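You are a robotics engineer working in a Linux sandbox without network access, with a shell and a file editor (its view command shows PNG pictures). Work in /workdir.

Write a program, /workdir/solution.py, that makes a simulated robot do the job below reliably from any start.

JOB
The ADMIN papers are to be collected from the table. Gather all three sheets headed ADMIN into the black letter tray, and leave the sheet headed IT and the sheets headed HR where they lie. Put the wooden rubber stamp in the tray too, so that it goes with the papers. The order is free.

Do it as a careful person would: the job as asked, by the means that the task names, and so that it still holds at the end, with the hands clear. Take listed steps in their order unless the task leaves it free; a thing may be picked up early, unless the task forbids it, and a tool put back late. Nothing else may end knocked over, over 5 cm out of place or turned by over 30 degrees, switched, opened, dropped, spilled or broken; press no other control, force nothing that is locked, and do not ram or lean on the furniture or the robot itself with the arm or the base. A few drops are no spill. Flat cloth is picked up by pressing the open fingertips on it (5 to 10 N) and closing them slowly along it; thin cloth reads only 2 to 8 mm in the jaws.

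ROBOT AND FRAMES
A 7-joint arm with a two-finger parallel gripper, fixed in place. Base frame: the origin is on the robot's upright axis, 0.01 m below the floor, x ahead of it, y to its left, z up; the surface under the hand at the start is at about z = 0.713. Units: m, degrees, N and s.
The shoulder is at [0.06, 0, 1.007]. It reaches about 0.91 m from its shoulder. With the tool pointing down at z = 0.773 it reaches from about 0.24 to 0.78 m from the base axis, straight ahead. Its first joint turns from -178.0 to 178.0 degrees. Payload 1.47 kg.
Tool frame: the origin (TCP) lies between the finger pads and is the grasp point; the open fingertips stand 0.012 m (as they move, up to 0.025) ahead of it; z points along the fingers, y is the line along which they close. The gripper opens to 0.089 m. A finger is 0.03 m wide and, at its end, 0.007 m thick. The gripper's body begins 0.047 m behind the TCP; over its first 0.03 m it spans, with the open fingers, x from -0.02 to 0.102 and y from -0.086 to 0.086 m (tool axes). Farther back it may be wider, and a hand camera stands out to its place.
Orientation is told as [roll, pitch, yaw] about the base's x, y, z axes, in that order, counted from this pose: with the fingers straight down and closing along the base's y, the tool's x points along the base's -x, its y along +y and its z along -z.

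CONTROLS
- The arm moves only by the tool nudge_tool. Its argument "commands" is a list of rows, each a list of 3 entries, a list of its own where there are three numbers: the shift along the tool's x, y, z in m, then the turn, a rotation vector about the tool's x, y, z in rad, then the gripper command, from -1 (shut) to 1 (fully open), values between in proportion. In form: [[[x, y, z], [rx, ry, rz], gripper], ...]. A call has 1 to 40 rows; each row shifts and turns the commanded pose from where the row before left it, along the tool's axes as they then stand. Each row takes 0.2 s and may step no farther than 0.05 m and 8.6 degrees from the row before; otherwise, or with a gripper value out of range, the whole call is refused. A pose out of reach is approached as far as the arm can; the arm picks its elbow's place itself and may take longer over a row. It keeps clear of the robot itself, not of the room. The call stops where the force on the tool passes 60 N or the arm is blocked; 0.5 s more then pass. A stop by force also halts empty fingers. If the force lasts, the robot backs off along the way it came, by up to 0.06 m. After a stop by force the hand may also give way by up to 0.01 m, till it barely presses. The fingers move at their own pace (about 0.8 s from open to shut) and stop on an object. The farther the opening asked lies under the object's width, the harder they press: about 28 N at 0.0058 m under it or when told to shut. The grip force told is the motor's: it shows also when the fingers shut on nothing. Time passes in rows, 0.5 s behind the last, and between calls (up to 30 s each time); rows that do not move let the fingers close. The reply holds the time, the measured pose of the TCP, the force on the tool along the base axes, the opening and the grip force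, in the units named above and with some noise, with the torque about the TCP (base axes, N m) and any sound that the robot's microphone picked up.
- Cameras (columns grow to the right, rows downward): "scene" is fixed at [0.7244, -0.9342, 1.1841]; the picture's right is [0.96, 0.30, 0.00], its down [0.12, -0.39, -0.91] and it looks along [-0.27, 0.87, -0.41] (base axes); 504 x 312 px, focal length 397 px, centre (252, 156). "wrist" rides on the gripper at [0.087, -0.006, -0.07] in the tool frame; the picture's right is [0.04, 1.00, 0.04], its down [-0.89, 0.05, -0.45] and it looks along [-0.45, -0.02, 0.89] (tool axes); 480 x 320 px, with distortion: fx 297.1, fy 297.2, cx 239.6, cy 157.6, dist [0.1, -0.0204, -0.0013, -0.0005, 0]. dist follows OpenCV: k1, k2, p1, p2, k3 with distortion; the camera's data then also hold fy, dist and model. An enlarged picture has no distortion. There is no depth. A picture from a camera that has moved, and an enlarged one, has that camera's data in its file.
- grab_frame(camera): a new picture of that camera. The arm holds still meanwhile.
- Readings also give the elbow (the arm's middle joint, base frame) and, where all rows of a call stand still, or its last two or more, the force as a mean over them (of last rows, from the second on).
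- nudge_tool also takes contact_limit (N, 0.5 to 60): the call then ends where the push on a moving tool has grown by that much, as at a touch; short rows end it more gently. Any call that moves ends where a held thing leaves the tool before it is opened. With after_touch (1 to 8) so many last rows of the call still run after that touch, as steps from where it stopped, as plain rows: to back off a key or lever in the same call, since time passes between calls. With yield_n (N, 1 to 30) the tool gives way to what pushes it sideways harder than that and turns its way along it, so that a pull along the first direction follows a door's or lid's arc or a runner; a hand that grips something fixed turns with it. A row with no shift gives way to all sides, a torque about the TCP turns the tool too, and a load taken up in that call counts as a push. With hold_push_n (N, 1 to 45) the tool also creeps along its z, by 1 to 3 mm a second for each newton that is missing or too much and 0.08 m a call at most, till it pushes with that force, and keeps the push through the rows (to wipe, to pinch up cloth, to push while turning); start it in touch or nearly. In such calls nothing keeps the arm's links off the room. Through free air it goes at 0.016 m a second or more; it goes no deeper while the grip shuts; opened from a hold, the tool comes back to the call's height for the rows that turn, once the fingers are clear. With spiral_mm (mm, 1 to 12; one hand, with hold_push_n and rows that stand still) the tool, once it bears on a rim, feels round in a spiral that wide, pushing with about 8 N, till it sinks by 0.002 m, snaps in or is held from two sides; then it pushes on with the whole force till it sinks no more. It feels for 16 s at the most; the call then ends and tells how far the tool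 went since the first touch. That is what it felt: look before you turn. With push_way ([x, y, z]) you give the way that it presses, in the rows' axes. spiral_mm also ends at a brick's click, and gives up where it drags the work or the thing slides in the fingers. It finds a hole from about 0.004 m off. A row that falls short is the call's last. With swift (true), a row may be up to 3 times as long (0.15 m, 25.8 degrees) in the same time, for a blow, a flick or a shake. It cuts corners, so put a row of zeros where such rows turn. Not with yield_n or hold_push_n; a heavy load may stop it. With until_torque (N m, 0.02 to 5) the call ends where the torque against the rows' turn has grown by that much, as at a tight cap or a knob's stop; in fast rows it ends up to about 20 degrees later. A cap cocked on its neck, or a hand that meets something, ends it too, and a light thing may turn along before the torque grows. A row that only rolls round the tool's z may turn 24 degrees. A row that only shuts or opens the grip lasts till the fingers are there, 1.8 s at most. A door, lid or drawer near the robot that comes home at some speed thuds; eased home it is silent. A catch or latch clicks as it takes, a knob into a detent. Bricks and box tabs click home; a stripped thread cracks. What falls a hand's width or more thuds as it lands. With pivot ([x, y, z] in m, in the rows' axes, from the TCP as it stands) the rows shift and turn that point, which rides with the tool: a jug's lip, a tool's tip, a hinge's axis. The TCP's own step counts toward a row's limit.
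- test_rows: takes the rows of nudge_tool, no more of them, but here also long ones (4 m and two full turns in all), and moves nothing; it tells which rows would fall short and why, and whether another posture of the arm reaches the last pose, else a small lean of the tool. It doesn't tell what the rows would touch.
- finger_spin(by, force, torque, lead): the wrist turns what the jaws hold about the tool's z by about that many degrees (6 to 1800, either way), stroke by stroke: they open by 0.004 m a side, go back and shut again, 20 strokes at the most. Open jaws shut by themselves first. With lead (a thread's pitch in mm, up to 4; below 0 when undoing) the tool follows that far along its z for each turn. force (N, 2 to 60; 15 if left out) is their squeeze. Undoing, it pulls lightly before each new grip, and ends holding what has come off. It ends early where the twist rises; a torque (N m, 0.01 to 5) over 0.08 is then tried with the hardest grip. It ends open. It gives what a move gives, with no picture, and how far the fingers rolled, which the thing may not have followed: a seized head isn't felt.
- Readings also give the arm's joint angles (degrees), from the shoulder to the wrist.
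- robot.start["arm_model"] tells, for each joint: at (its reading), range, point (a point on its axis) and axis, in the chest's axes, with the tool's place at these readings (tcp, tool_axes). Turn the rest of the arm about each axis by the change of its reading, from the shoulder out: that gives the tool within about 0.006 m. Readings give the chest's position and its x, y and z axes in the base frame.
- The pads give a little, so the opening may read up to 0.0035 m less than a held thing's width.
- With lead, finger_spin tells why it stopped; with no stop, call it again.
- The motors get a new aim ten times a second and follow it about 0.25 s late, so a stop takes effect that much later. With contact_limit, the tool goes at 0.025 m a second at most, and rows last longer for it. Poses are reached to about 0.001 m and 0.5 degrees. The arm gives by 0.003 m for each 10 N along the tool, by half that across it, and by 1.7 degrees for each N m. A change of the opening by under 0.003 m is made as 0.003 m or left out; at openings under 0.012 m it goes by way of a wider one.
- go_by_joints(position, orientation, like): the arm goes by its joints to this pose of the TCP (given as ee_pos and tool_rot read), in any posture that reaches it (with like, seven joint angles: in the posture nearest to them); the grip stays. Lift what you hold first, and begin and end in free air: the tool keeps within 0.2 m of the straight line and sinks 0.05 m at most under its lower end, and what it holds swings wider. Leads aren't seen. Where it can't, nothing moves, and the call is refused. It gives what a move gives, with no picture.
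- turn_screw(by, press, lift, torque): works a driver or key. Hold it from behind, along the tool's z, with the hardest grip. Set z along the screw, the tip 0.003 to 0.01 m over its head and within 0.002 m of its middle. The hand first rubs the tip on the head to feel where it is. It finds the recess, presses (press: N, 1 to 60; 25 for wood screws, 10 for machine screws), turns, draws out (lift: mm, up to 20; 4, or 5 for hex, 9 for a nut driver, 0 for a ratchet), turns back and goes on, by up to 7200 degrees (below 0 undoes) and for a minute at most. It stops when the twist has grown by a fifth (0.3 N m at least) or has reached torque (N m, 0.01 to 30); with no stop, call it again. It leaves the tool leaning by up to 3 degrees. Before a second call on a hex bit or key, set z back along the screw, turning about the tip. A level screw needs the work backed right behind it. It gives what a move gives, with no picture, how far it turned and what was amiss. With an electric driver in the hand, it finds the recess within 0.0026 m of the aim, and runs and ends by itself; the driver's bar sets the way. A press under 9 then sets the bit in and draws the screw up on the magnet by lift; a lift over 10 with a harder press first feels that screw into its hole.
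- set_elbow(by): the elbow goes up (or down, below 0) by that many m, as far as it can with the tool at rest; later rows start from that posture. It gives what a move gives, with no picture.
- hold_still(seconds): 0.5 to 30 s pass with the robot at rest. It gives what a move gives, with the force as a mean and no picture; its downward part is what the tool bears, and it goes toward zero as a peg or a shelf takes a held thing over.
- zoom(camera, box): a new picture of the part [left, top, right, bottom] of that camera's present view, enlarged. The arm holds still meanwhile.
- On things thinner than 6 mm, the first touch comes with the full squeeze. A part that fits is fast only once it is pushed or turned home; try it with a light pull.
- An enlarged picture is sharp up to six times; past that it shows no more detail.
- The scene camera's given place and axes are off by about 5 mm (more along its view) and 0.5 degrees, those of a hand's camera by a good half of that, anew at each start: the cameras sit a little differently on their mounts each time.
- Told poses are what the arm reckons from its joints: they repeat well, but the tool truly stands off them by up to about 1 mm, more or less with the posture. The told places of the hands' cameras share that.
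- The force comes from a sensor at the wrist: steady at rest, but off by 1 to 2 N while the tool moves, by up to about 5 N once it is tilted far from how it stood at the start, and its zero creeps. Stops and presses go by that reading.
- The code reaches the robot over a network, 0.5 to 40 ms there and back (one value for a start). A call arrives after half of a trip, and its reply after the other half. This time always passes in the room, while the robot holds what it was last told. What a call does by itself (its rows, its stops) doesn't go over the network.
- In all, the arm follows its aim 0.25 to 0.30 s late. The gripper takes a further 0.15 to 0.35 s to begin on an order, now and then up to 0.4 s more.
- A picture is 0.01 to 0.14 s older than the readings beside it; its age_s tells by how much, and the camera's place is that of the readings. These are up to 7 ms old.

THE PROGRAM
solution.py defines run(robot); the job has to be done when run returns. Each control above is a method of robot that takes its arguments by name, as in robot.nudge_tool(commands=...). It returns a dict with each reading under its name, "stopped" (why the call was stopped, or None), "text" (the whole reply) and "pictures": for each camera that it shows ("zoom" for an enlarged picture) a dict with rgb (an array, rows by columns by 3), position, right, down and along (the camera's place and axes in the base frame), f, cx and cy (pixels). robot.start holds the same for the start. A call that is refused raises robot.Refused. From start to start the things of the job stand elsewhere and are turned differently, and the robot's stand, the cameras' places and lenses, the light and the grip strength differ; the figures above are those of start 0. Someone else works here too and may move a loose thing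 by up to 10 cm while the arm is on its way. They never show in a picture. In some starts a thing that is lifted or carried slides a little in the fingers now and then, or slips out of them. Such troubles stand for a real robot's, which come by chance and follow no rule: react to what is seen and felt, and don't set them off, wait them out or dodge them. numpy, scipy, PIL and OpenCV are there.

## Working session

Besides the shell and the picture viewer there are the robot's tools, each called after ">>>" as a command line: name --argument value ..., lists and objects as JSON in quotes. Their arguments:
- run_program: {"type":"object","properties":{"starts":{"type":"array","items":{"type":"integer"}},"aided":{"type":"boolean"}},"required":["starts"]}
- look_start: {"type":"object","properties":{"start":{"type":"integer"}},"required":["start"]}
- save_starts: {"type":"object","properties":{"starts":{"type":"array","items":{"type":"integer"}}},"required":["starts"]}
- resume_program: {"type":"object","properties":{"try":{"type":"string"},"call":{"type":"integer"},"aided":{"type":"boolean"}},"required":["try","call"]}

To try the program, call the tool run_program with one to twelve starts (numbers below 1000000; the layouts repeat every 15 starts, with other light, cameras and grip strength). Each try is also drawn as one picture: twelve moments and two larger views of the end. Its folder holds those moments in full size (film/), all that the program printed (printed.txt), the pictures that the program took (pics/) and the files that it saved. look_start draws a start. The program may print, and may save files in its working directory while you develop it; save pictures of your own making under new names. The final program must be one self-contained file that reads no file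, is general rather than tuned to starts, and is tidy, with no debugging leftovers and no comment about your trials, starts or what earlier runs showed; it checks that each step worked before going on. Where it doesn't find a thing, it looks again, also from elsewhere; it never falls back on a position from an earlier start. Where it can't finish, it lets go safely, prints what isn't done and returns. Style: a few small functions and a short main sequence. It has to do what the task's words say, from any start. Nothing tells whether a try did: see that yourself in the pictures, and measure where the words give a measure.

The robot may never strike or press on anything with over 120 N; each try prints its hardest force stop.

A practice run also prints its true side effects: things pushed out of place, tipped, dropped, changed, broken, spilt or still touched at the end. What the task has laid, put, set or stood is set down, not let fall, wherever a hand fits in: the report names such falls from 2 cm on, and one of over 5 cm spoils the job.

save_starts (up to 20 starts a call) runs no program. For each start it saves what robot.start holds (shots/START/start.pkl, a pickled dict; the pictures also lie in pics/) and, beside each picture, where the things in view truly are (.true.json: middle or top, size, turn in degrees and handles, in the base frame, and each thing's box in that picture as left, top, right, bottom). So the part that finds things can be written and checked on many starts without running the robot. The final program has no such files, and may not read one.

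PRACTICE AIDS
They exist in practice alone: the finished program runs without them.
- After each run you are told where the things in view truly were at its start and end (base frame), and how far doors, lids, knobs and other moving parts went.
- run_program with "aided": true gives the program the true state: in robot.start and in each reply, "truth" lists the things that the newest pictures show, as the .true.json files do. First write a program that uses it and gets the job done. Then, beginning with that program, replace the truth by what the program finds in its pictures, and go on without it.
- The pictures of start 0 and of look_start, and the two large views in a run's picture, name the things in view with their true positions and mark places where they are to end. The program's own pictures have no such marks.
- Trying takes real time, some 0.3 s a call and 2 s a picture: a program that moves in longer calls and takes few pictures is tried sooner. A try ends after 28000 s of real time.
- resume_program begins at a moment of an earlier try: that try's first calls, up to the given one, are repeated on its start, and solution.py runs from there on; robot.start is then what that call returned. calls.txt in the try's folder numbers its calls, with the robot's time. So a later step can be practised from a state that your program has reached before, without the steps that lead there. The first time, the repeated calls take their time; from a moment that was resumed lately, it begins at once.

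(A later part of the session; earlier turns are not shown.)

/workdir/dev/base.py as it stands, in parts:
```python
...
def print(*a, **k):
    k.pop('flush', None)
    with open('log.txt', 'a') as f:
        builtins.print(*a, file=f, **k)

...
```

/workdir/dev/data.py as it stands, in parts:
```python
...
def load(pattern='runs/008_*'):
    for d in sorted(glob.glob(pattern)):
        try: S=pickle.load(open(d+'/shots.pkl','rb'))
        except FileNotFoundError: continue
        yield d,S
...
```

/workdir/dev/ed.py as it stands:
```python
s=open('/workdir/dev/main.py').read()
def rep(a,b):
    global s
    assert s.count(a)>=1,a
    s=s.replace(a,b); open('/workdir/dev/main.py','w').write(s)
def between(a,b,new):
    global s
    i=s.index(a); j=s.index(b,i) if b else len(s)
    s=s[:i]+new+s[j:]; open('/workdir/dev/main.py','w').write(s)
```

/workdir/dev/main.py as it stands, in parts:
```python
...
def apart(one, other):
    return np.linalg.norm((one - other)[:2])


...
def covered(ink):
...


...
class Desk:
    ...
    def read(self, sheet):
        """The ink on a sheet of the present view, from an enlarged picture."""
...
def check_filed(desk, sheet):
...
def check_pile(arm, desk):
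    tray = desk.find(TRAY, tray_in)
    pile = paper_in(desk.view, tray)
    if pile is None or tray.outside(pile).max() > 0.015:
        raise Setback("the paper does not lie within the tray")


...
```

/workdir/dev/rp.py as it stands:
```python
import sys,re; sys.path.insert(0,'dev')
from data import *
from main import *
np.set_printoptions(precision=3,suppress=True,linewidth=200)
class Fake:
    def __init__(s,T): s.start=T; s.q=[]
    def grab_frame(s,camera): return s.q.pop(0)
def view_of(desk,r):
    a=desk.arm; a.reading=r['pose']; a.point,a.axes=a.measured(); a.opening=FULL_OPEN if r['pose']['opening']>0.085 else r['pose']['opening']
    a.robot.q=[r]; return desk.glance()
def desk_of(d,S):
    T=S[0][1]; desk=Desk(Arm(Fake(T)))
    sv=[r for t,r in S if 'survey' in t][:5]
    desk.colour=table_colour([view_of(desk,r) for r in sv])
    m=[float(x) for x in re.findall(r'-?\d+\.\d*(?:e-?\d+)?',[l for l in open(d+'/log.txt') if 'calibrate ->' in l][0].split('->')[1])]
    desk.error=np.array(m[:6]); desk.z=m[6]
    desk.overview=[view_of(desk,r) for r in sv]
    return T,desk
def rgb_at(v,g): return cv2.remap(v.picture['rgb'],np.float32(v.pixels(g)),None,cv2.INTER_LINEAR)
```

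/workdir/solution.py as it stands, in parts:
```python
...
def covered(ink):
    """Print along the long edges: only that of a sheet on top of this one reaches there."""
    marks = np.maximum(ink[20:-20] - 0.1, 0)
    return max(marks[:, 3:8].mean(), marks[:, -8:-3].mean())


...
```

View /workdir/v/a.png

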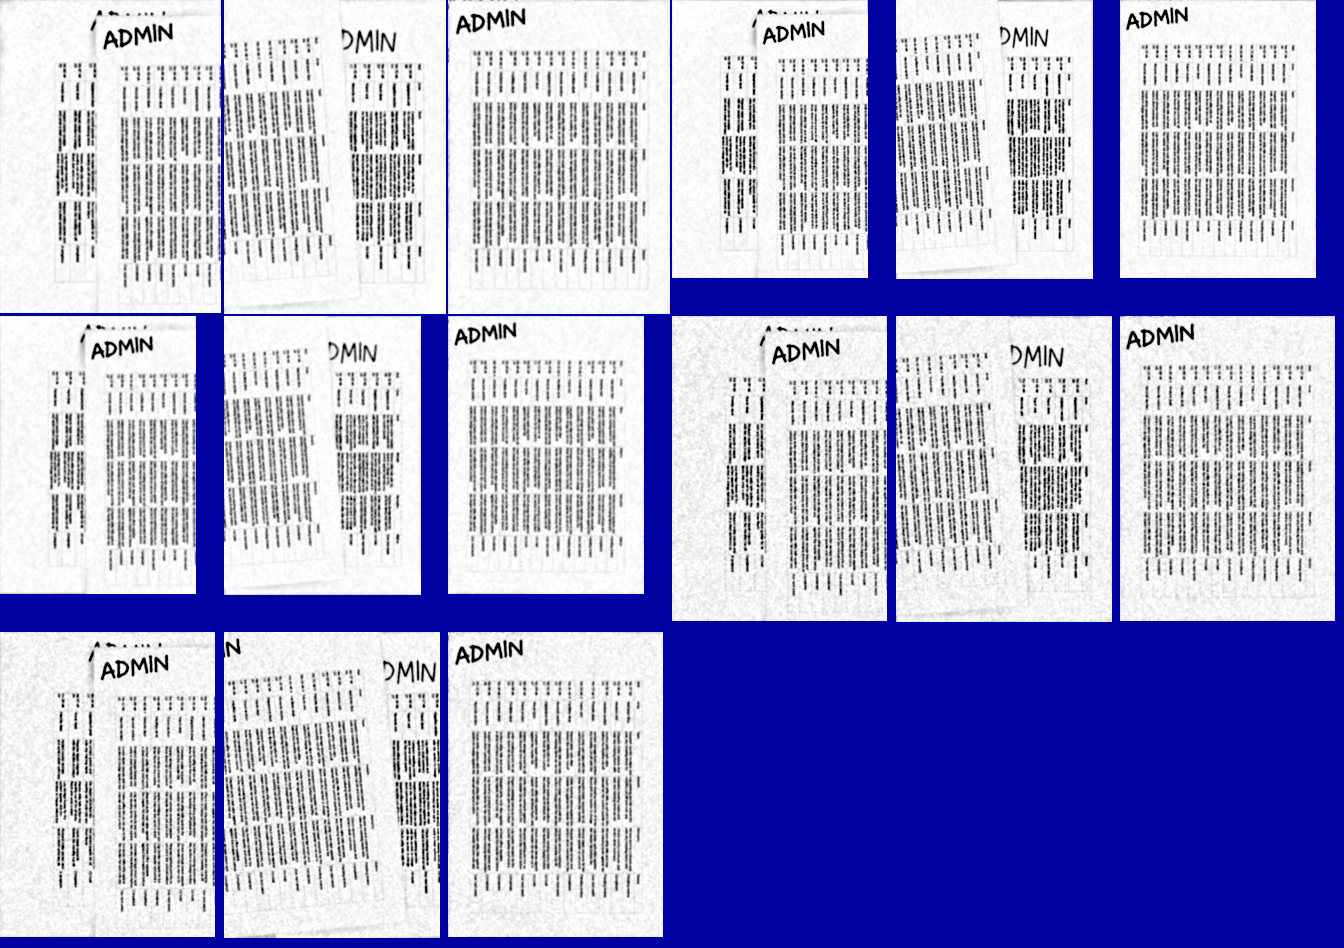

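```bash
cd /workdir && cat > /tmp/e.py <<'EOF'
import sys; sys.path.insert(0,'dev')
from ed import *
rep('''    marks = np.maximum(ink[20:-20] - 0.1, 0)
    return max(marks[:, 3:8].mean(), marks[:, -8:-3].mean())''','''    marks = np.maximum(ink[50:-50] - 0.1, 0)
    return max(marks[:, 3:15].mean(), marks[:, -15:-3].mean())''')
rep('''"""Print along the long edges: only that of a sheet on top of this one reaches there."""''','''"""Print in the side margins: only that of a sheet on top of this one reaches there."""''')
EOF
python /tmp/e.py; cat > /tmp/a.py <<'EOF'
import sys; sys.path.insert(0,'dev')
from rp import *
import pickle
a=[];b=[];n=[]
for d,R,inks,*_ in pickle.load(open('/tmp/cases.pkl','rb')):
    top=int(np.argmin([sum(apart(x.centre,y.centre) for y in R) for x in R])); cv=[covered(k)*1000 for k in inks]
    a.append(cv[top]); b.append(min(c for j,c in enumerate(cv) if j!=top)); n.append(len(R))
print('top',np.sort(a)[-5:],'lower',np.sort(b)[:5],np.bincount(n))
EOF
python /tmp/a.py; grep -E "sheets_in|heading|survey/look/swing|SETBACK|stamp_in|spots" runs/021_start2009/log.txt | cut -c9-150 | tail -16
```

```text
top [0.    0.    0.    0.    3.211] lower [ 5.818 10.513 11.064 11.215 13.229] [ 0  0  0 59]
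     sheets_in -> [R([0.4637 0.0517 0.7206] 26.4 0.201), R([0.6328 0.1051 0.7206] 22.7 0.202), R([0.5488 0.0782 0.7206] 26.9 0.201)]
     heading_match -> 0.7108037
     sheets_in -> [R([0.6325 0.1049 0.7206] 22.7 0.202), R([0.4629 0.0517 0.7206] 26.3 0.201)]
     sheets_in -> [R([0.6323 0.1053 0.7206] 22.6 0.202), R([0.4627 0.0521 0.7206] 26.3 0.201)]
     heading_match -> 0.76609164
     sheets_in -> [R([0.4626 0.0517 0.7206] 26.3 0.201), R([0.6319 0.1048 0.7206] 22.7 0.201)]
     heading_match -> 0.74050796
     sheets_in -> [R([0.6323 0.1053 0.7206] 22.7 0.201)]
     sheets_in -> [R([0.6324 0.1053 0.7206] 22.6 0.201)]
     heading_match -> 0.7851517
     sheets_in -> [R([0.6327 0.1048 0.7206] 22.6 0.201)]
     heading_match -> 0.7716174
     sheets_in -> []
     spots -> [([ 0.3159, -0.3411,  0.7206]), ([ 0.892 , -0.138 ,  0.7206])]
     stamp_in -> Knob(centre=([ 0.3155, -0.341 ,  0.7816]), yaw=None)
     stamp_in -> Knob(centre=([ 0.6476, -0.2654,  0.7816]), yaw=None)
```

```bash
cd /workdir && wc dev/main.py && sed -n 1,420p dev/main.py
```

```text
  828  4071 35446 dev/main.py
"""Gather the three ADMIN sheets and the rubber stamp into the letter tray.

The hand's camera finds everything from above. A sheet is pinched up across its middle, so
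that it hangs like a tent and spreads out again as it is lowered. The stamp goes on top.
"""
from itertools import cycle, product
from typing import Callable, NamedTuple

import cv2
import numpy as np
from scipy import ndimage
from scipy.optimize import least_squares
from scipy.spatial.transform import Rotation

UP = np.array([0.0, 0.0, 1.0])
TOOL_DOWN = np.diag([-1.0, 1.0, -1.0])

# The robot (m).
SHOULDER = np.array([0.06, 0.0, 1.007])
ARM_SPAN, HAND_LENGTH, WRIST_OFFSET, REACH = 0.643, 0.247, 0.076, 0.88
FULL_OPEN, TIP_LENGTH, FINGER_ROOM = 0.089, 0.025, 0.022

# The things: plausible widths (m), and proportions as multiples of the width.
SHEET_COUNT = 3
SHEET_WIDTHS, SHEET_LENGTH = np.arange(0.18, 0.245, 0.004), 1.414
TRAY_WIDTHS, TRAY_LENGTH, TRAY_HEIGHT = np.arange(0.208, 0.33, 0.004), 1.35, 0.255
KNOB_RADIUS, KNOB_HEIGHT = 0.016, 0.061

# Handling: openings of the jaws, and heights over the table (m).
GRASP_OPEN, PINCH_OPEN, EMPTY = 0.06, 0.05, 0.0006
TRAVEL_HEIGHT, LOW_GRASP = 0.28, 0.028

PIXEL = 0.002  # m, of the maps in which outlines are fitted
ATTEMPTS = 8


class Setback(Exception):
    """A step did not go as it should."""


# ---------------------------------------------------------------- geometry

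def turn_z(angle):
    return Rotation.from_rotvec(angle * UP).as_matrix()


def polar(point):
    """Bearing and level distance of a point from the shoulder."""
    x, y, _ = point - SHOULDER
    return np.arctan2(y, x), np.hypot(x, y)


def from_polar(bearing, distance, z):
    return at_height(SHOULDER + distance * turn_z(bearing)[:, 0], z)


def at_height(point, z):
    return np.array([point[0], point[1], z])


def apart(one, other):
    return np.linalg.norm((one - other)[:2])


def reach_to(point):
    return apart(point, SHOULDER)


class Rect(NamedTuple):
    """A level rectangle; yaw is the direction of its width."""
    centre: np.ndarray
    yaw: float
    width: float
    length: float

    def point(self, across, along):
        axes = turn_z(self.yaw)
        return (self.centre + np.multiply.outer(across, axes[:, 0])
                + np.multiply.outer(along, axes[:, 1]))

    def grid(self, pixel):
        """Points that cover it, ordered like a picture taken from above."""
        across = np.arange(-self.width / 2, self.width / 2, pixel)
        along = np.arange(self.length / 2, -self.length / 2, -pixel)
        return self.point(*np.meshgrid(across, along))

    def outside(self, points):
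        """How far points lie beyond its border; below zero within it."""
        local = abs((points - self.centre) @ turn_z(self.yaw))
        return np.maximum(local[..., 0] - self.width / 2, local[..., 1] - self.length / 2)


class Knob(NamedTuple):
    """The stamp's knob; yaw is the direction to its foot if the stamp lies, else None."""
    centre: np.ndarray
    yaw: float | None


def hand_yaw(thing):
    """The yaw at which the jaws close across a thing's yaw, with the camera on the far side."""
    least = polar(thing.centre)[0] + np.pi / 2
    return least + (thing.yaw - least) % np.pi


def finger_room(tray, point, yaw):
    """How far from the tray the line stays along which the jaws close on a point."""
    return tray.outside(Rect(point, yaw, 0, 0).point(0, np.linspace(-0.055, 0.055, 12))).min()


def reaching_pose(target, yaw, offset=(0, 0, 0), pitch=0.0):
    """Pose that puts a point of the tool's frame on target, leaning only as reach demands."""
    bearing = polar(target)[0]
    pitched = TOOL_DOWN @ Rotation.from_euler("y", pitch).as_matrix()
    for lean in np.arange(0, 1.0, 0.005):
        axes = Rotation.from_euler("ZYZ", [bearing, -lean, yaw - bearing]).as_matrix() @ pitched
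        point = target - axes @ offset
        flange = point - HAND_LENGTH * axes[:, 2] - SHOULDER
        aside = np.linalg.norm(np.cross(flange, axes[:, 2])) - WRIST_OFFSET
        if np.hypot(aside, flange @ axes[:, 2]) < ARM_SPAN:
            break
    return point, axes


def polar_pose(point, axes):
    """A pose as bearing, distance, height, roll and two tilts, all told from the shoulder."""
    bearing, distance = polar(point)
    roll, *tilts = Rotation.from_matrix(turn_z(-bearing) @ axes @ TOOL_DOWN).as_euler("zxy")
    return np.array([bearing, distance, point[2], roll % (2 * np.pi), *tilts])


# ---------------------------------------------------------------- the arm

class Arm:
    """The robot, with the pose and the opening that it was last told, and its lost grips."""

    def __init__(self, robot):
        self.robot, self.reading = robot, robot.start
        self.point, self.axes = self.measured()
        self.opening, self.misses = FULL_OPEN, 0

    def measured(self):
        turn = Rotation.from_euler("xyz", self.reading["tool_rot"], degrees=True)
        return np.array(self.reading["ee_pos"]), turn.as_matrix() @ TOOL_DOWN

    def holds(self):
        return self.opening == 0 and self.reading["opening"] > EMPTY

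    def row_to(self, point, axes, opening):
        shift = self.axes.T @ (point - self.point)
        turn = Rotation.from_matrix(self.axes.T @ axes).as_rotvec()
        self.point, self.axes, self.opening = point, axes, opening
        return [shift.tolist(), turn.tolist(), float(2 * opening / FULL_OPEN - 1)]

    def send(self, rows, **options):
        """Run rows; where the tool stays short of their end, go on from where it is."""
        for first in range(0, len(rows), 40):
            self.reading = self.robot.nudge_tool(commands=rows[first:first + 40], **options)
            if self.reading["stopped"]:
                break
        point, axes = self.measured()
        self.point = np.where(abs(point - self.point) > 0.003, point, self.point)
        if Rotation.from_matrix(axes.T @ self.axes).magnitude() > 0.025:
            self.axes = axes

    def rows_to(self, point, axes, step):
        """Rows that lead round the shoulder to a pose, within the range of the wrist's roll."""
        start, end = polar_pose(self.point, self.axes), polar_pose(point, axes)
        roll = np.pi - np.radians(self.reading["joint angles"][6])
        start[3] += 2 * np.pi * np.round((roll - start[3]) / (2 * np.pi))
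        change = end - start
        length = np.linalg.norm(change[:3] * [max(start[1], end[1]), 1, 1])
        turn = abs(change[0]) + abs(change[3]) + np.linalg.norm(change[4:])
        rows = []
        for pose in np.linspace(start, end, int(max(length / step, turn / 0.14)) + 2)[1:]:
            turned = turn_z(pose[0]) @ Rotation.from_euler("zxy", pose[3:]).as_matrix()
            rows.append(self.row_to(from_polar(*pose[:3]), turned @ TOOL_DOWN, self.opening))
        return rows

    def move(self, point, axes, step=0.03):
        """Go to a pose through free air, with whatever the jaws were shut on."""
        self.send(self.rows_to(point, axes, step))
        slipped = "left the tool" in str(self.reading["stopped"])
        if self.opening == 0 and (slipped or not self.holds()):
            self.misses += 1
            raise Setback("the grip is lost")
        if np.linalg.norm(self.point - point) > 0.015:
            raise Setback(f"the arm stopped short: {self.reading['stopped']}")

    def rise(self, z):
        """Go up to a height at least, without turning."""
        if self.point[2] < z - 0.01:
            bearing, _, _, roll, *_ = polar_pose(self.point, self.axes)
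            self.move(*reaching_pose(at_height(self.point, z), bearing + roll), step=0.025)

    def swing(self, point, axes):
        """Go to a high pose by the joints, which keeps the elbow up."""
        bearing, _, _, roll, *_ = np.degrees(polar_pose(point, axes)).tolist()
        angles = Rotation.from_matrix(axes @ TOOL_DOWN).as_euler("xyz", degrees=True)
        try:
            self.reading = self.robot.go_by_joints(
                position=point.tolist(), orientation=angles.tolist(),
                like=[bearing, 10, 0, 80, 0, 70, 180 - roll])
            self.point, self.axes = self.measured() if self.reading["stopped"] else (point, axes)
        except self.robot.Refused:
            self.send(self.rows_to(point, axes, 0.04))

    def feel_down(self, z):
        """Sink gently to a height, and tell whether a touch ended that early."""
        self.send(self.rows_to(at_height(self.point, z), self.axes, 0.003), contact_limit=3)
        return bool(self.reading["stopped"])

    def jaws(self, opening, rows=1, **options):
        openings = np.linspace(self.opening, opening, rows + 1)[1:]
        self.send([self.row_to(self.point, self.axes, each) for each in openings], **options)


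# ---------------------------------------------------------------- pictures

class View:
    """A picture with its camera.

    Its colours are brightness, redness and blueness, on a logarithmic scale and told against
    a reference, which is the table's colour. They are NaN where nothing is seen.
    """

    def __init__(self, picture, reference=0.0):
        smooth = cv2.GaussianBlur(np.float32(picture["rgb"]), (0, 0), 0.8)
        red, green, blue = np.moveaxis(np.log(smooth + 4), -1, 0)
        self.colours = np.dstack([green, red - green, blue - (red + green) / 2])
        self.colours -= reference
        self.picture = picture
        self.correct(np.zeros(6))

    def correct(self, error):
        """Apply a shift and a turn, in the camera's own axes, to its told pose."""
        told = np.column_stack([self.picture[key] for key in ("right", "down", "along")])
        self.position = self.picture["position"] + told @ error[:3]
        self.axes = told @ Rotation.from_rotvec(error[3:]).as_matrix()
        return self

    def pixels(self, points):
        local = (points - self.position) @ self.axes
        x, y = np.clip(np.moveaxis(local, -1, 0)[:2] / np.maximum(local[..., 2], 1e-3), -1.5, 1.5)
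        k1, k2, p1, p2, k3 = self.picture.get("dist", np.zeros(5))
        r2 = x * x + y * y
        gain = 1 + r2 * (k1 + r2 * (k2 + r2 * k3))
        u = x * gain + 2 * p1 * x * y + p2 * (r2 + 2 * x * x)
        v = y * gain + 2 * p2 * x * y + p1 * (r2 + 2 * y * y)
        focal = [self.picture["f"], self.picture.get("fy", self.picture["f"])]
        return np.stack([u, v], -1) * focal + [self.picture["cx"], self.picture["cy"]]

    def hide(self, corners):
        """Mark what lies behind a convex body as unseen."""
        outline = cv2.convexHull(np.int32(self.pixels(corners)))
        cv2.fillConvexPoly(self.colours, outline, (np.nan,) * 3)

    def at(self, grid):
        """Colours seen at a grid of points."""
        return cv2.remap(self.colours, np.float32(self.pixels(grid)), None,
                         cv2.INTER_LINEAR, borderValue=(np.nan,) * 3)


def table_colour(views):
    """The colour of the table, which is the yellowest large surface."""
    colours = np.concatenate([view.colours.reshape(-1, 3) for view in views])
    colour = np.nanpercentile(colours, 10, axis=0)
    for _ in range(3):
        colour = np.median(colours[abs(colours[:, 2] - colour[2]) < 0.1], axis=0)
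    return colour


def is_table(colours):
    return (abs(colours) < [0.8, 0.07, 0.15]).all(-1)


def is_clearly_table(colours):
    return is_table(2 * colours)


def is_paper(colours):
    return (colours[..., 0] > -0.6) & (colours[..., 2] > 0.17)


def is_black(colours):
    return colours[..., 0] < -0.9


def is_wood(colours):
    bright, red, blue = np.moveaxis(colours, -1, 0)
    return (bright > -2) & (red - 0.25 * blue > 0.09) & (red < 0.5) & (blue < 0.15)


def is_clutter(colours):
    return ~(is_table(colours) | is_paper(colours) | is_wood(colours))


class Kind(NamedTuple):
    """How a thing shows in the overview, and from how far it is then measured."""
    name: str
    colour: Callable
    share: float  # of the views that have to agree on the colour
    radius: float
    distance: float


TRAY = Kind("tray", is_black, share=0.5, radius=0.055, distance=0.57)
SHEET = Kind("ADMIN sheet", is_paper, share=1, radius=0.07, distance=0.58)
STAMP = Kind("stamp", is_wood, share=1, radius=0.007, distance=0.43)


def agreed(views, grid, colour, share=1, least=1):
    """Grid points that have a colour in a share of the views that see them."""
    colours = np.array([view.at(grid) for view in views])
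    seen = ~np.isnan(colours[..., 0])
    return (colour(colours) & seen).sum(0) >= np.maximum(share * seen.sum(0), least)


def table_height(views, area):
    """The height, near that of the area, at which the views agree best on where paper lies."""
    def mismatch(z):
        colours = np.array([view.at(area.grid(0.008) + z * UP) for view in views])
        paper = np.where(np.isnan(colours[..., 0]), np.nan, is_paper(colours))
        return np.nanmean(abs(np.diff(paper, axis=0)))
    return area.centre[2] + min(np.arange(-0.16, 0.16, 0.004), key=mismatch)


def calibrate(views, centre):
    """The camera's mounting error and the table's height, from views all round some paper."""
    grid = Rect(centre, 0, 0.55, 0.55).grid(0.003)
    spread = np.array([0.003] * 3 + [0.005] * 3 + [0.01])

    def paper(view, errors):
        colours = view.correct(errors[:6]).at(grid + errors[6] * UP)
        tint = np.clip(colours[..., 2] / 0.2 - 0.35, 0, 1)
        return cv2.GaussianBlur(np.where(colours[..., 0] > -0.7, tint, np.nan), (7, 7), 1.5)

    def residuals(scaled):
        maps = np.array([paper(view, spread * scaled) for view in views])
        return np.append(np.nan_to_num(maps[:-1] - maps[-1]), 0.7 * scaled)

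    def slopes(scaled):
        return np.transpose([(residuals(scaled + step) - residuals(scaled - step)) / 0.2
                             for step in 0.1 * np.eye(7)])

    found = spread * least_squares(residuals, np.zeros(7), slopes, max_nfev=12).x
    return found[:6], centre[2] + found[6]


# ---------------------------------------------------------------- shapes

def grown(mask, pixels):
    return ndimage.distance_transform_edt(~mask) <= pixels if mask.any() else mask


def shrunk(mask, pixels):
    return ~grown(~mask, pixels)


def border(mask):
    return mask & ~ndimage.minimum_filter(mask, 3)


def patches(mask):
    labels, count = ndimage.label(mask)
    return [labels == label + 1 for label in range(count)]


def hull(mask):
    filled = np.uint8(mask)
    if mask.any():
        cv2.fillConvexPoly(filled, cv2.convexHull(cv2.findNonZero(filled)), 1)
    return filled > 0


def snap(rect, points):
    """Shift, turn and scale a rectangle onto the points that lie near its border."""
    points = points[abs(rect.outside(points)) < 0.005]

    def changed(by):
        return Rect(rect.centre + [by[0], by[1], 0], rect.yaw + 8 * by[2],
                    rect.width * (1 + 8 * by[3]), rect.length * (1 + 8 * by[3]))
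    return changed(least_squares(lambda by: np.append(changed(by).outside(points), by),
                                 np.zeros(4), loss="soft_l1", f_scale=0.001).x)


def best_rectangle(area, edge, barred, widths, aspect):
    """The rectangle that follows the most edge and covers nothing barred, and that edge's length.

    edge and barred are maps on the grid of the square area.
    """
    def within(image, half, margin):
        return cv2.boxFilter(image, -1, (2 * (half + margin) + 1).tolist(), normalize=False,
                             borderType=cv2.BORDER_CONSTANT)
    size, best = len(edge), (-np.inf,)
    for degrees in range(180):
        turn = cv2.getRotationMatrix2D((size / 2, size / 2), -degrees, 1)
        gain, loss = (cv2.warpAffine(np.float32(image), turn, (size, size), borderValue=beyond)
                      for image, beyond in ((edge, 0), (barred, 1)))
        for width in widths:
            half = np.int32(np.round(np.array([1, aspect]) * width / 2 / PIXEL))
            _, peak, _, spot = cv2.minMaxLoc(within(gain, half, 1) - within(gain + loss, half, -2))
            best = max(best, (peak, degrees, width, spot))
    peak, degrees, width, (column, row) = best
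    rect = Rect(area.centre, np.radians(degrees), width, width * aspect)
    rect = rect._replace(centre=rect.point((column - size / 2) * PIXEL, (size / 2 - row) * PIXEL))
    return snap(rect, area.grid(PIXEL)[edge]), peak * PIXEL


def tray_in(view, near):
    """The tray's rim round a point on the table, or None; it runs from the lip to the back."""
    rim = 0.065
    area = Rect(near + rim * UP, 0, 0.7, 0.7)
    colours = view.at(area.grid(PIXEL))
    bodies = ndimage.binary_fill_holes(shrunk(grown(is_black(colours), 4), 4))
    edge = border(bodies)
    for body in patches(bodies):
        edge |= border(hull(body))  # bridges the end that is cut down to a low lip
    edge &= ~grown(np.isnan(colours[..., 0]), 3)
    barred = shrunk(is_table(colours), 15)
    rect, length = best_rectangle(area, edge, barred, TRAY_WIDTHS, TRAY_LENGTH)
```

```bash
cd /workdir && sed -n 420,900p dev/main.py
```

```text
    rect, length = best_rectangle(area, edge, barred, TRAY_WIDTHS, TRAY_LENGTH)
    if length < 0.45:
        return None
    black = is_black(view.at(rect.grid(PIXEL)))
    yaw = rect.yaw if black[:6].sum() > black[-6:].sum() else rect.yaw + np.pi
    above = view.position[2] - near[2]
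    scale = above / (above - rim + TRAY_HEIGHT * rect.width)
    return Rect(view.position + scale * (rect.centre - view.position), yaw,
                scale * rect.width, scale * rect.length)


def sheets_in(view, near):
    """The sheets that make up the outline of the paper round a point on the table."""
    area = Rect(near, 0, 0.7, 0.7)
    colours = view.at(area.grid(PIXEL))
    paper = ndimage.binary_fill_holes(is_paper(colours))
    table = ndimage.binary_opening(is_table(colours) & ~paper, iterations=2)
    edge = border(paper) & grown(table, 4)
    barred = 0.3 * table + 0.02 * ~paper
    sheets, widths, least = [], SHEET_WIDTHS, 0.3
    while len(sheets) < 6:
        sheet, length = best_rectangle(area, edge, barred, widths, SHEET_LENGTH)
        if length < least:
            break
        sheets.append(sheet)
        edge &= abs(sheet.outside(area.grid(PIXEL))) > 0.003
        widths, least = [sheets[0].width], 0.1
    return sheets


def paper_in(view, tray):
    """Points of the paper that lies in the tray, with all of it that sticks out, or None."""
    pile = tray.centre - (TRAY_HEIGHT * tray.width - 0.015) * UP
    grid = Rect(pile, 0, 0.8, 0.8).grid(PIXEL)
    paper = ndimage.binary_opening(is_paper(view.at(grid)), iterations=4)
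    paper = ndimage.binary_propagation(paper & (tray.outside(grid) < -0.02), mask=paper)
    return grid[paper] if paper.sum() * PIXEL ** 2 > 0.4 * tray.width * tray.length else None


def wood_at(view, grid):
    """Solid patches of wood on a millimetre grid."""
    return grown(shrunk(ndimage.binary_fill_holes(grown(is_wood(view.at(grid)), 2)), 5), 3)


def shows_knob(view, centre):
    grid = Rect(centre, 0, 0.08, 0.08).grid(0.001)
    core = np.linalg.norm(grid - centre, axis=-1) < KNOB_RADIUS / 2
    return wood_at(view, grid)[core].mean() > 0.85


def stamp_in(view, near):
    """The stamp's knob round a point on the table, or None."""
    grid = Rect(near + 0.03 * UP, 0, 0.34, 0.34).grid(0.001)
    found = [(grid[patch].mean(0), patch) for patch in patches(wood_at(view, grid))]
    for middle, patch in sorted(found, key=lambda pair: apart(pair[0], near)):
        _, radius = cv2.minEnclosingCircle(cv2.findNonZero(np.uint8(patch)))
        if not (22 < radius < 60 and 550 < patch.sum() < 0.72 * np.pi * radius ** 2):
            continue
        if patch.sum() > max(0.89 * hull(patch).sum(), 0.45 * np.pi * radius ** 2):  # a block
            return Knob(at_height(middle, near[2] + KNOB_HEIGHT), None)
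        knob = grid[ndimage.maximum_position(ndimage.distance_transform_edt(patch))]
        x, y, _ = middle - knob
        return Knob(at_height(knob, near[2] + KNOB_RADIUS), np.arctan2(y, x))
    return None


# ---------------------------------------------------------------- print

def ink_on(view, sheet):
    """How much darker than blank paper each square millimetre of a sheet is."""
    bright = view.at(sheet.grid(0.001))[..., 0]
    ink = cv2.morphologyEx(np.nan_to_num(bright, nan=-1), cv2.MORPH_BLACKHAT, np.ones((13, 13)))
    return np.minimum(ink, 0.5) * ~np.isnan(bright)


def strokes(ink):
    return cv2.GaussianBlur(ink, (0, 0), 1.2) - cv2.GaussianBlur(ink, (0, 0), 8)


def heading_match(ink, word):
    """How well, up to 1, a word in capitals matches the writing at either end of a sheet."""
    letters = cv2.putText(np.zeros((100, 400), np.uint8), word, (10, 80),
                          cv2.FONT_HERSHEY_SIMPLEX, 2.5, 1)
    letters = np.float32(letters[ndimage.find_objects(letters)[0]])
    ends = strokes(np.pad(np.hstack([ink[4:70], np.rot90(ink, 2)[4:70]]), 10))

    def match(width, height, slant):
        scaled = cv2.resize(letters, (width, height), interpolation=cv2.INTER_AREA)
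        model = strokes(ndimage.rotate(np.pad(scaled, [(9, 9), (4, 4)]), slant, reshape=False))
        energy = cv2.matchTemplate(ends ** 2, np.ones_like(model), cv2.TM_CCORR) + 0.05
        overlap = cv2.matchTemplate(ends, model / np.linalg.norm(model), cv2.TM_CCORR)
        return np.max(overlap / np.sqrt(energy))
    return max(match(*form) for form in product(range(57, 87, 3), (16, 20), range(-12, 13, 4)))


def covered(ink):
    """Print in the side margins: only that of a sheet on top of this one reaches there."""
    marks = np.maximum(ink[50:-50] - 0.1, 0)
    return max(marks[:, 3:15].mean(), marks[:, -15:-3].mean())


def print_shift(before, after):
    """How far the print on a sheet has moved between two maps of its ink."""
    overlap = cv2.matchTemplate(np.pad(strokes(before), 100), strokes(after), cv2.TM_CCORR)
    return np.linalg.norm(np.subtract(cv2.minMaxLoc(overlap)[3], 100)) * 0.001


# ---------------------------------------------------------------- looking

class Desk:
    """Looks at the table, and keeps its height and where things were last seen on it."""

    def __init__(self, arm):
        camera = arm.robot.start["pictures"]["wrist"]
        self.arm = arm
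        self.lens = arm.axes.T @ (camera["position"] - arm.point)
        self.gaze = arm.axes.T @ (camera["along"] - 0.07 * camera["down"])
        self.colour, self.error = np.zeros(3), np.zeros(6)
        self.z = arm.point[2] - 0.33  # rough, until it is measured
        self.view, self.overview, self.last_seen = None, [], {}
        self.first_bearings = cycle([-90, -100, -110])

    def area(self, height=0.0):
        return Rect(np.array([0.45, 0, self.z + height]), 0, 1.1, 1.9)

    def glance(self):
        """A view from where the hand is, without its fingers."""
        arm = self.arm
        picture = arm.robot.grab_frame(camera="wrist")["pictures"]["wrist"]
        view = View(picture, self.colour).correct(self.error)
        tip = 0.014 if arm.opening == FULL_OPEN else TIP_LENGTH
        for side in (1, -1):
            sideways = side * (arm.opening / 2 + np.array([-0.003, 0.024]))
            finger = np.array(list(product((-0.02, 0.019), sideways, (-0.04, tip))))
            view.hide(arm.point + finger @ arm.axes.T)
        return view

    def look(self, spot, distance, roll=None, slant=0.0):
        """A view of a spot on the table, from straight above unless a slant is given."""
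        bearing, radius = polar(spot)
        roll = roll or (np.pi if radius > 0.42 else np.pi / 2)
        pitch = np.arctan2(-self.gaze[0], self.gaze[2]) + slant
        self.arm.swing(*reaching_pose(at_height(spot, self.z), bearing + roll,
                                      self.lens + distance * self.gaze, pitch))
        self.view = self.glance()
        return self.view

    def read(self, sheet):
        """The ink on a sheet of the present view, from an enlarged picture."""
        pixels = self.view.pixels(sheet.grid(0.005)).reshape(-1, 2)
        size = np.array(self.view.colours.shape[1::-1])
        half = size * min((np.ptp(pixels, axis=0) / size).max() * 0.55, 0.5)
        middle = np.clip(pixels.mean(0), half, size - half)
        box = np.int32([*(middle - half), *(middle + half)]).tolist()
        picture = self.arm.robot.zoom(camera="wrist", box=box)["pictures"]["zoom"]
        return ink_on(View(picture).correct(self.error), sheet)

    def survey(self, bearings):
        self.overview = [self.look(from_polar(bearing, 0.57, self.z), 0.68, slant=0.15)
                         for bearing in np.radians(bearings)]

    def measure(self):
        """Learn the table's colour and height, and how the camera truly sits on the hand."""
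        self.arm.rise(self.z + 0.43)
        self.survey(range(60, -81, -35))
        colour = table_colour(self.overview)
        self.colour += colour
        for view in self.overview:
            view.colours -= colour
        self.z = table_height(self.overview, self.area())
        paper = next(self.search(SHEET), None)
        if paper is None:
            raise Setback("no paper is to be seen")
        views = [self.look(paper, 0.5, roll, -0.4) for roll in np.radians([60, 300])]
        self.error, self.z = calibrate(self.overview + views + [self.look(paper, 0.56)], paper)

    def bare_table(self, grid):
        """Where the overview shows the table top."""
        bare = agreed(self.overview, grid, is_clearly_table, share=0.5)
        return max(patches(shrunk(bare, 2)), key=np.sum, default=bare)

    def spots(self, kind):
        """Where the overview shows patches of a kind on the table, the nearest first."""
        grid = self.area().grid(0.004)
        found = shrunk(grown(agreed(self.overview, grid, kind.colour, kind.share), 2), 2)
        found = ndimage.binary_fill_holes(found & hull(self.bare_table(grid)))
        spots = [grid[core].mean(0) for core in patches(shrunk(found, kind.radius / 0.004))]
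        return sorted((spot for spot in spots if reach_to(spot) < REACH), key=reach_to)

    def search(self, kind):
        """Places to look for a thing: where it was seen last, then those of a new overview."""
        yield from [self.last_seen[kind]] if kind in self.last_seen else self.spots(kind)
        self.survey(range(next(self.first_bearings), 91, 30))
        yield from self.spots(kind)

    def find(self, kind, detect):
        """Search for a thing, and measure it from straight above."""
        for spot in self.search(kind):
            for _ in range(3):
                spot = at_height(spot, self.z)
                thing = detect(self.look(spot, kind.distance), spot)
                if thing is None:
                    break
                if apart(thing.centre, spot) < 0.02 + kind.radius / 2:
                    self.last_seen[kind] = thing.centre
                    return thing
                spot = thing.centre
        raise Setback(f"no {kind.name} is to be seen")

    def find_sheet(self, tray):
        """The uppermost ADMIN sheet outside the tray."""
        def uppermost(view, near):
            inks = [(self.read(sheet), sheet) for sheet in sheets_in(view, near)
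                    if tray.outside(sheet.centre) > 0]
            inks.sort(key=lambda pair: covered(pair[0]))
            return next((sheet for ink, sheet in inks if heading_match(ink, "ADMIN") > 0.58), None)
        return self.find(SHEET, uppermost)

    def clear_yaw(self, knob, tray):
        """The yaw that keeps the hand's camera off tall things, and its fingers off the tray."""
        grid = np.vstack([Rect(at_height(knob, self.z + height), 0, 0.5, 0.5).grid(0.004)
                          for height in np.arange(0.09, 0.25, 0.02)])
        tall = grid[shrunk(agreed(self.overview, grid, is_clutter, least=2), 1)]
        tall = tall[tray.outside(tall) > 0.04]

        def crowding(yaw):
            to_camera = np.linalg.norm((tall - knob + 0.1 * turn_z(yaw)[:, 0])[:, :2], axis=1)
            return (max(FINGER_ROOM - finger_room(tray, knob, yaw), 0),
                    np.exp(-to_camera / 0.02).sum(), abs(yaw - polar(knob)[0] - np.pi))
        turns = np.radians(range(0, 180, 15))
        return min((hand_yaw(Knob(knob, tray.yaw + turn)) for turn in turns), key=crowding)

    def watch(self, tray):
        """A function that tells by the scene camera how much has changed round the tray since."""
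        def colours():
            view = View(self.arm.robot.grab_frame(camera="scene")["pictures"]["scene"])
            view.hide(np.vstack([rim + 0.02 * UP, rim + 0.3 * UP]).reshape(-1, 3))
            return view.at(around) - np.nanmedian(view.at(table)[self.bare_table(table)], axis=0)

        def change():
            both = np.array([before, colours()])
            changed = (is_black(both) & is_table(both[::-1])).any(0)
            changed &= np.ptp(both[..., 0], axis=0) > 0.7
            return shrunk(changed, 1).mean()
        table, rim = self.area().grid(0.004), tray.grid(0.01)
        around = Rect(at_height(tray.centre, self.z + 0.03), tray.yaw,
                      tray.width + 0.15, tray.length + 0.15).grid(PIXEL)
        before = colours()
        return change


# ---------------------------------------------------------------- the job

def hover(arm, desk, point, yaw, opening=GRASP_OPEN):
    """Come down to a point from above, with the jaws ready to grasp."""
    arm.swing(*reaching_pose(at_height(point, desk.z + TRAVEL_HEIGHT + 0.03), yaw))
    arm.opening = opening
    arm.move(*reaching_pose(point, yaw))


def let_go(arm, desk):
    """Set down by touch whatever the jaws hold, and lift the open hand clear."""
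    if arm.holds():
        arm.feel_down(desk.z + LOW_GRASP)
    if arm.opening == 0:
        arm.jaws(GRASP_OPEN, 4)
    arm.rise(desk.z + TRAVEL_HEIGHT + 0.03)
    if arm.opening < FULL_OPEN:
        arm.jaws(FULL_OPEN)


def pinch_sheet(arm, desk, sheet):
    """Lift a sheet by a fold across its middle, which is made deeper after each lost grip."""
    ink = desk.read(sheet)
    opening = PINCH_OPEN + 0.005 * min(arm.misses, 4)
    hover(arm, desk, sheet.centre + 0.04 * UP, hand_yaw(sheet), opening)
    if print_shift(ink, ink_on(desk.glance(), sheet)) > 0.012:
        raise Setback("the sheet has moved")
    if not arm.feel_down(desk.z):
        raise Setback("the fingers met nothing")
    arm.jaws(arm.opening, 3, hold_push_n=6)
    arm.jaws(0, 12, hold_push_n=6)
    arm.rise(desk.z + TRAVEL_HEIGHT)


def hang_over(arm, desk, spot, yaw, height):
    """Bring the hand to a height, with the lowest part of its sheet over a spot."""
    hang = np.clip(height - 0.04, TIP_LENGTH, 0.13)
    arm.move(*reaching_pose(at_height(spot, desk.z + height - hang), yaw, hang * UP),
             step=0.03 if height > 0.16 else 0.015)


def spread_sheet(arm, desk, place, pile=None):
    """Lay the hanging sheet down; on a pile, astride the pile's fold and just clear of it.

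    The sheet moves a little along the place as it spreads: in the tray, away from the lip.
    """
    along, low = 0.0, 0.036
    if pile is not None:
        along, low = (pile.mean(0) - place.centre) @ turn_z(place.yaw)[:, 1] - 0.008, 0.054
    first, last = place.point(0, [along, max(along, 0.005)])
    for spot, height in (first, TRAVEL_HEIGHT), (first, 0.17), (first, 0.12), (last, low):
        hang_over(arm, desk, spot, hand_yaw(place), height)
    arm.jaws(GRASP_OPEN + 0.01, 6)
    let_go(arm, desk)


def check_filed(desk, sheet):
    left = sheets_in(desk.look(sheet.centre, SHEET.distance), sheet.centre)
    if any(apart(other.centre, sheet.centre) < 0.015 for other in left):
        raise Setback("the sheet still lies on the table")
    tray = desk.find(TRAY, tray_in)
    if paper_in(desk.view, tray) is None:
        raise Setback("the sheet is not in the tray")


def file_sheet(arm, desk):
    """Move the uppermost ADMIN sheet into the tray."""
    tray = desk.find(TRAY, tray_in)
    pile, tray_change = paper_in(desk.view, tray), desk.watch(tray)
    sheet = desk.find_sheet(tray)
    pinch_sheet(arm, desk, sheet)
    hang_over(arm, desk, tray.centre, hand_yaw(tray), TRAVEL_HEIGHT)
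    if tray_change() > 0.008:
        spread_sheet(arm, desk, sheet)
        raise Setback("the tray has moved")
    spread_sheet(arm, desk, tray, pile)
    check_filed(desk, sheet)


def slide_clear(arm, desk, knob, tray):
    """Draw the lying stamp away from the tray's wall, under the fingertips."""
    yaw = max(tray.yaw + np.radians([0, 90, 180, 270]),
              key=lambda yaw: tray.outside(knob + 0.02 * turn_z(yaw)[:, 0]))
    away = turn_z(yaw)[:, 0]
    above = knob + 0.08 * UP + max(FINGER_ROOM - tray.outside(knob), 0) * away
    hover(arm, desk, above, hand_yaw(Knob(knob, yaw)), KNOB_RADIUS)
    if arm.feel_down(desk.z + LOW_GRASP) and arm.point[2] < tray.centre[2] + 0.015:
        arm.send(arm.rows_to(arm.point + 0.06 * away, arm.axes, 0.005), hold_push_n=4)


def file_stamp(arm, desk):
    """Stand the stamp on the sheets, in the nearer half of the tray."""
    tray = desk.find(TRAY, tray_in)
    tray_change = desk.watch(tray)
    stamp = desk.find(STAMP, stamp_in)
    knob = stamp.centre
    if tray.outside(knob) < -0.01:
        return
    yaw = desk.clear_yaw(knob, tray) if stamp.yaw is None else hand_yaw(stamp)
    if stamp.yaw is not None and finger_room(tray, knob, yaw) < FINGER_ROOM:
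        slide_clear(arm, desk, knob, tray)
        raise Setback("the stamp lay against the tray")
    hover(arm, desk, knob + 0.07 * UP, yaw)
    if not shows_knob(desk.glance(), knob):
        raise Setback("the stamp has moved")
    if arm.feel_down(max(knob[2] - 0.005, desk.z + LOW_GRASP)) and arm.point[2] > knob[2] + 0.02:
        raise Setback("something is in the fingers' way")
    arm.jaws(0)
    arm.rise(tray.centre[2] + KNOB_HEIGHT + 0.03)
    lifted = arm.point, arm.axes
    spot = min((tray.point(0, along) for along in (0.06, -0.06)), key=reach_to)
    yaw += polar(spot)[0] - polar(knob)[0]
    arm.move(*reaching_pose(at_height(spot, arm.point[2]), yaw))
    if tray_change() > 0.02:
        arm.move(*lifted)
        raise Setback("the tray has moved")
    arm.move(*reaching_pose(at_height(spot, desk.z + KNOB_HEIGHT + 0.04), yaw), step=0.02)
    let_go(arm, desk)
    desk.last_seen[STAMP] = spot
    if tray.outside(desk.find(STAMP, stamp_in).centre) > -0.01:
        raise Setback("the stamp is not in the tray")


def check_pile(arm, desk):
    tray = desk.find(TRAY, tray_in)
    pile = paper_in(desk.view, tray)
    if pile is None or tray.outside(pile).max() > 0.015:
        raise Setback("the paper does not lie within the tray")


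def persist(step, arm, desk):
    """Try a step till it works, and tell whether it did."""
    for _ in range(ATTEMPTS):
        try:
            try:
                step(arm, desk)
                return True
            finally:
                let_go(arm, desk)
        except (Setback, arm.robot.Refused) as setback:
            print(f"Setback: {setback}.")
    return False


def run(robot):
    arm = Arm(robot)
    desk = Desk(arm)
    if not persist(lambda *_: desk.measure(), arm, desk):
        print("Not done: the papers were not found, so nothing is in the tray.")
        return
    for filed in range(SHEET_COUNT):
        if not persist(file_sheet, arm, desk):
            print(f"Not done: {SHEET_COUNT - filed} of the ADMIN sheets.")
            break
    if not persist(file_stamp, arm, desk):
        print("Not done: the rubber stamp.")
    if not persist(check_pile, arm, desk):
        print("Not done: the sheets do not lie wholly within the tray.")
```

```bash
cd /workdir && python - <<'E'
s=open('dev/main.py').read()
s=s.replace('''def check_filed(desk, sheet):
''','''def check_filed(desk, sheet):
    """See that the sheet has left the table, and that paper lies in the tray."""
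''')
s=s.replace('''def check_pile(arm, desk):
''','''def check_pile(arm, desk):
    """See that the sheets lie within the tray's rim."""
''')
open('dev/main.py','w').write(s)
import ast,re,collections
t=ast.parse(s)
names=collections.Counter(re.findall(r'[A-Za-z_][A-Za-z_0-9]*',s))
for n in ast.walk(t):
    if isinstance(n,(ast.FunctionDef,ast.ClassDef)) and names[n.name]<2: print('unused',n.name)
    if isinstance(n,ast.Name) and isinstance(n.ctx,ast.Store) and names[n.id]<2: print('unused var',n.id)
E
cp dev/main.py solution.py; python -c "import solution"; grep -nE "open\(|truth|pickle|imwrite|save|start [0-9]|trial" solution.py; tail -20 solution.py; python -c "print([(s,s%15) for s in range(9000,9015)])"
```

```text
unused run
                let_go(arm, desk)
        except (Setback, arm.robot.Refused) as setback:
            print(f"Setback: {setback}.")
    return False


def run(robot):
    arm = Arm(robot)
    desk = Desk(arm)
    if not persist(lambda *_: desk.measure(), arm, desk):
        print("Not done: the papers were not found, so nothing is in the tray.")
        return
    for filed in range(SHEET_COUNT):
        if not persist(file_sheet, arm, desk):
            print(f"Not done: {SHEET_COUNT - filed} of the ADMIN sheets.")
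            break
    if not persist(file_stamp, arm, desk):
        print("Not done: the rubber stamp.")
    if not persist(check_pile, arm, desk):
        print("Not done: the sheets do not lie wholly within the tray.")
[(9000, 0), (9001, 1), (9002, 2), (9003, 3), (9004, 4), (9005, 5), (9006, 6), (9007, 7), (9008, 8), (9009, 9), (9010, 10), (9011, 11), (9012, 12), (9013, 13), (9014, 14)]
```

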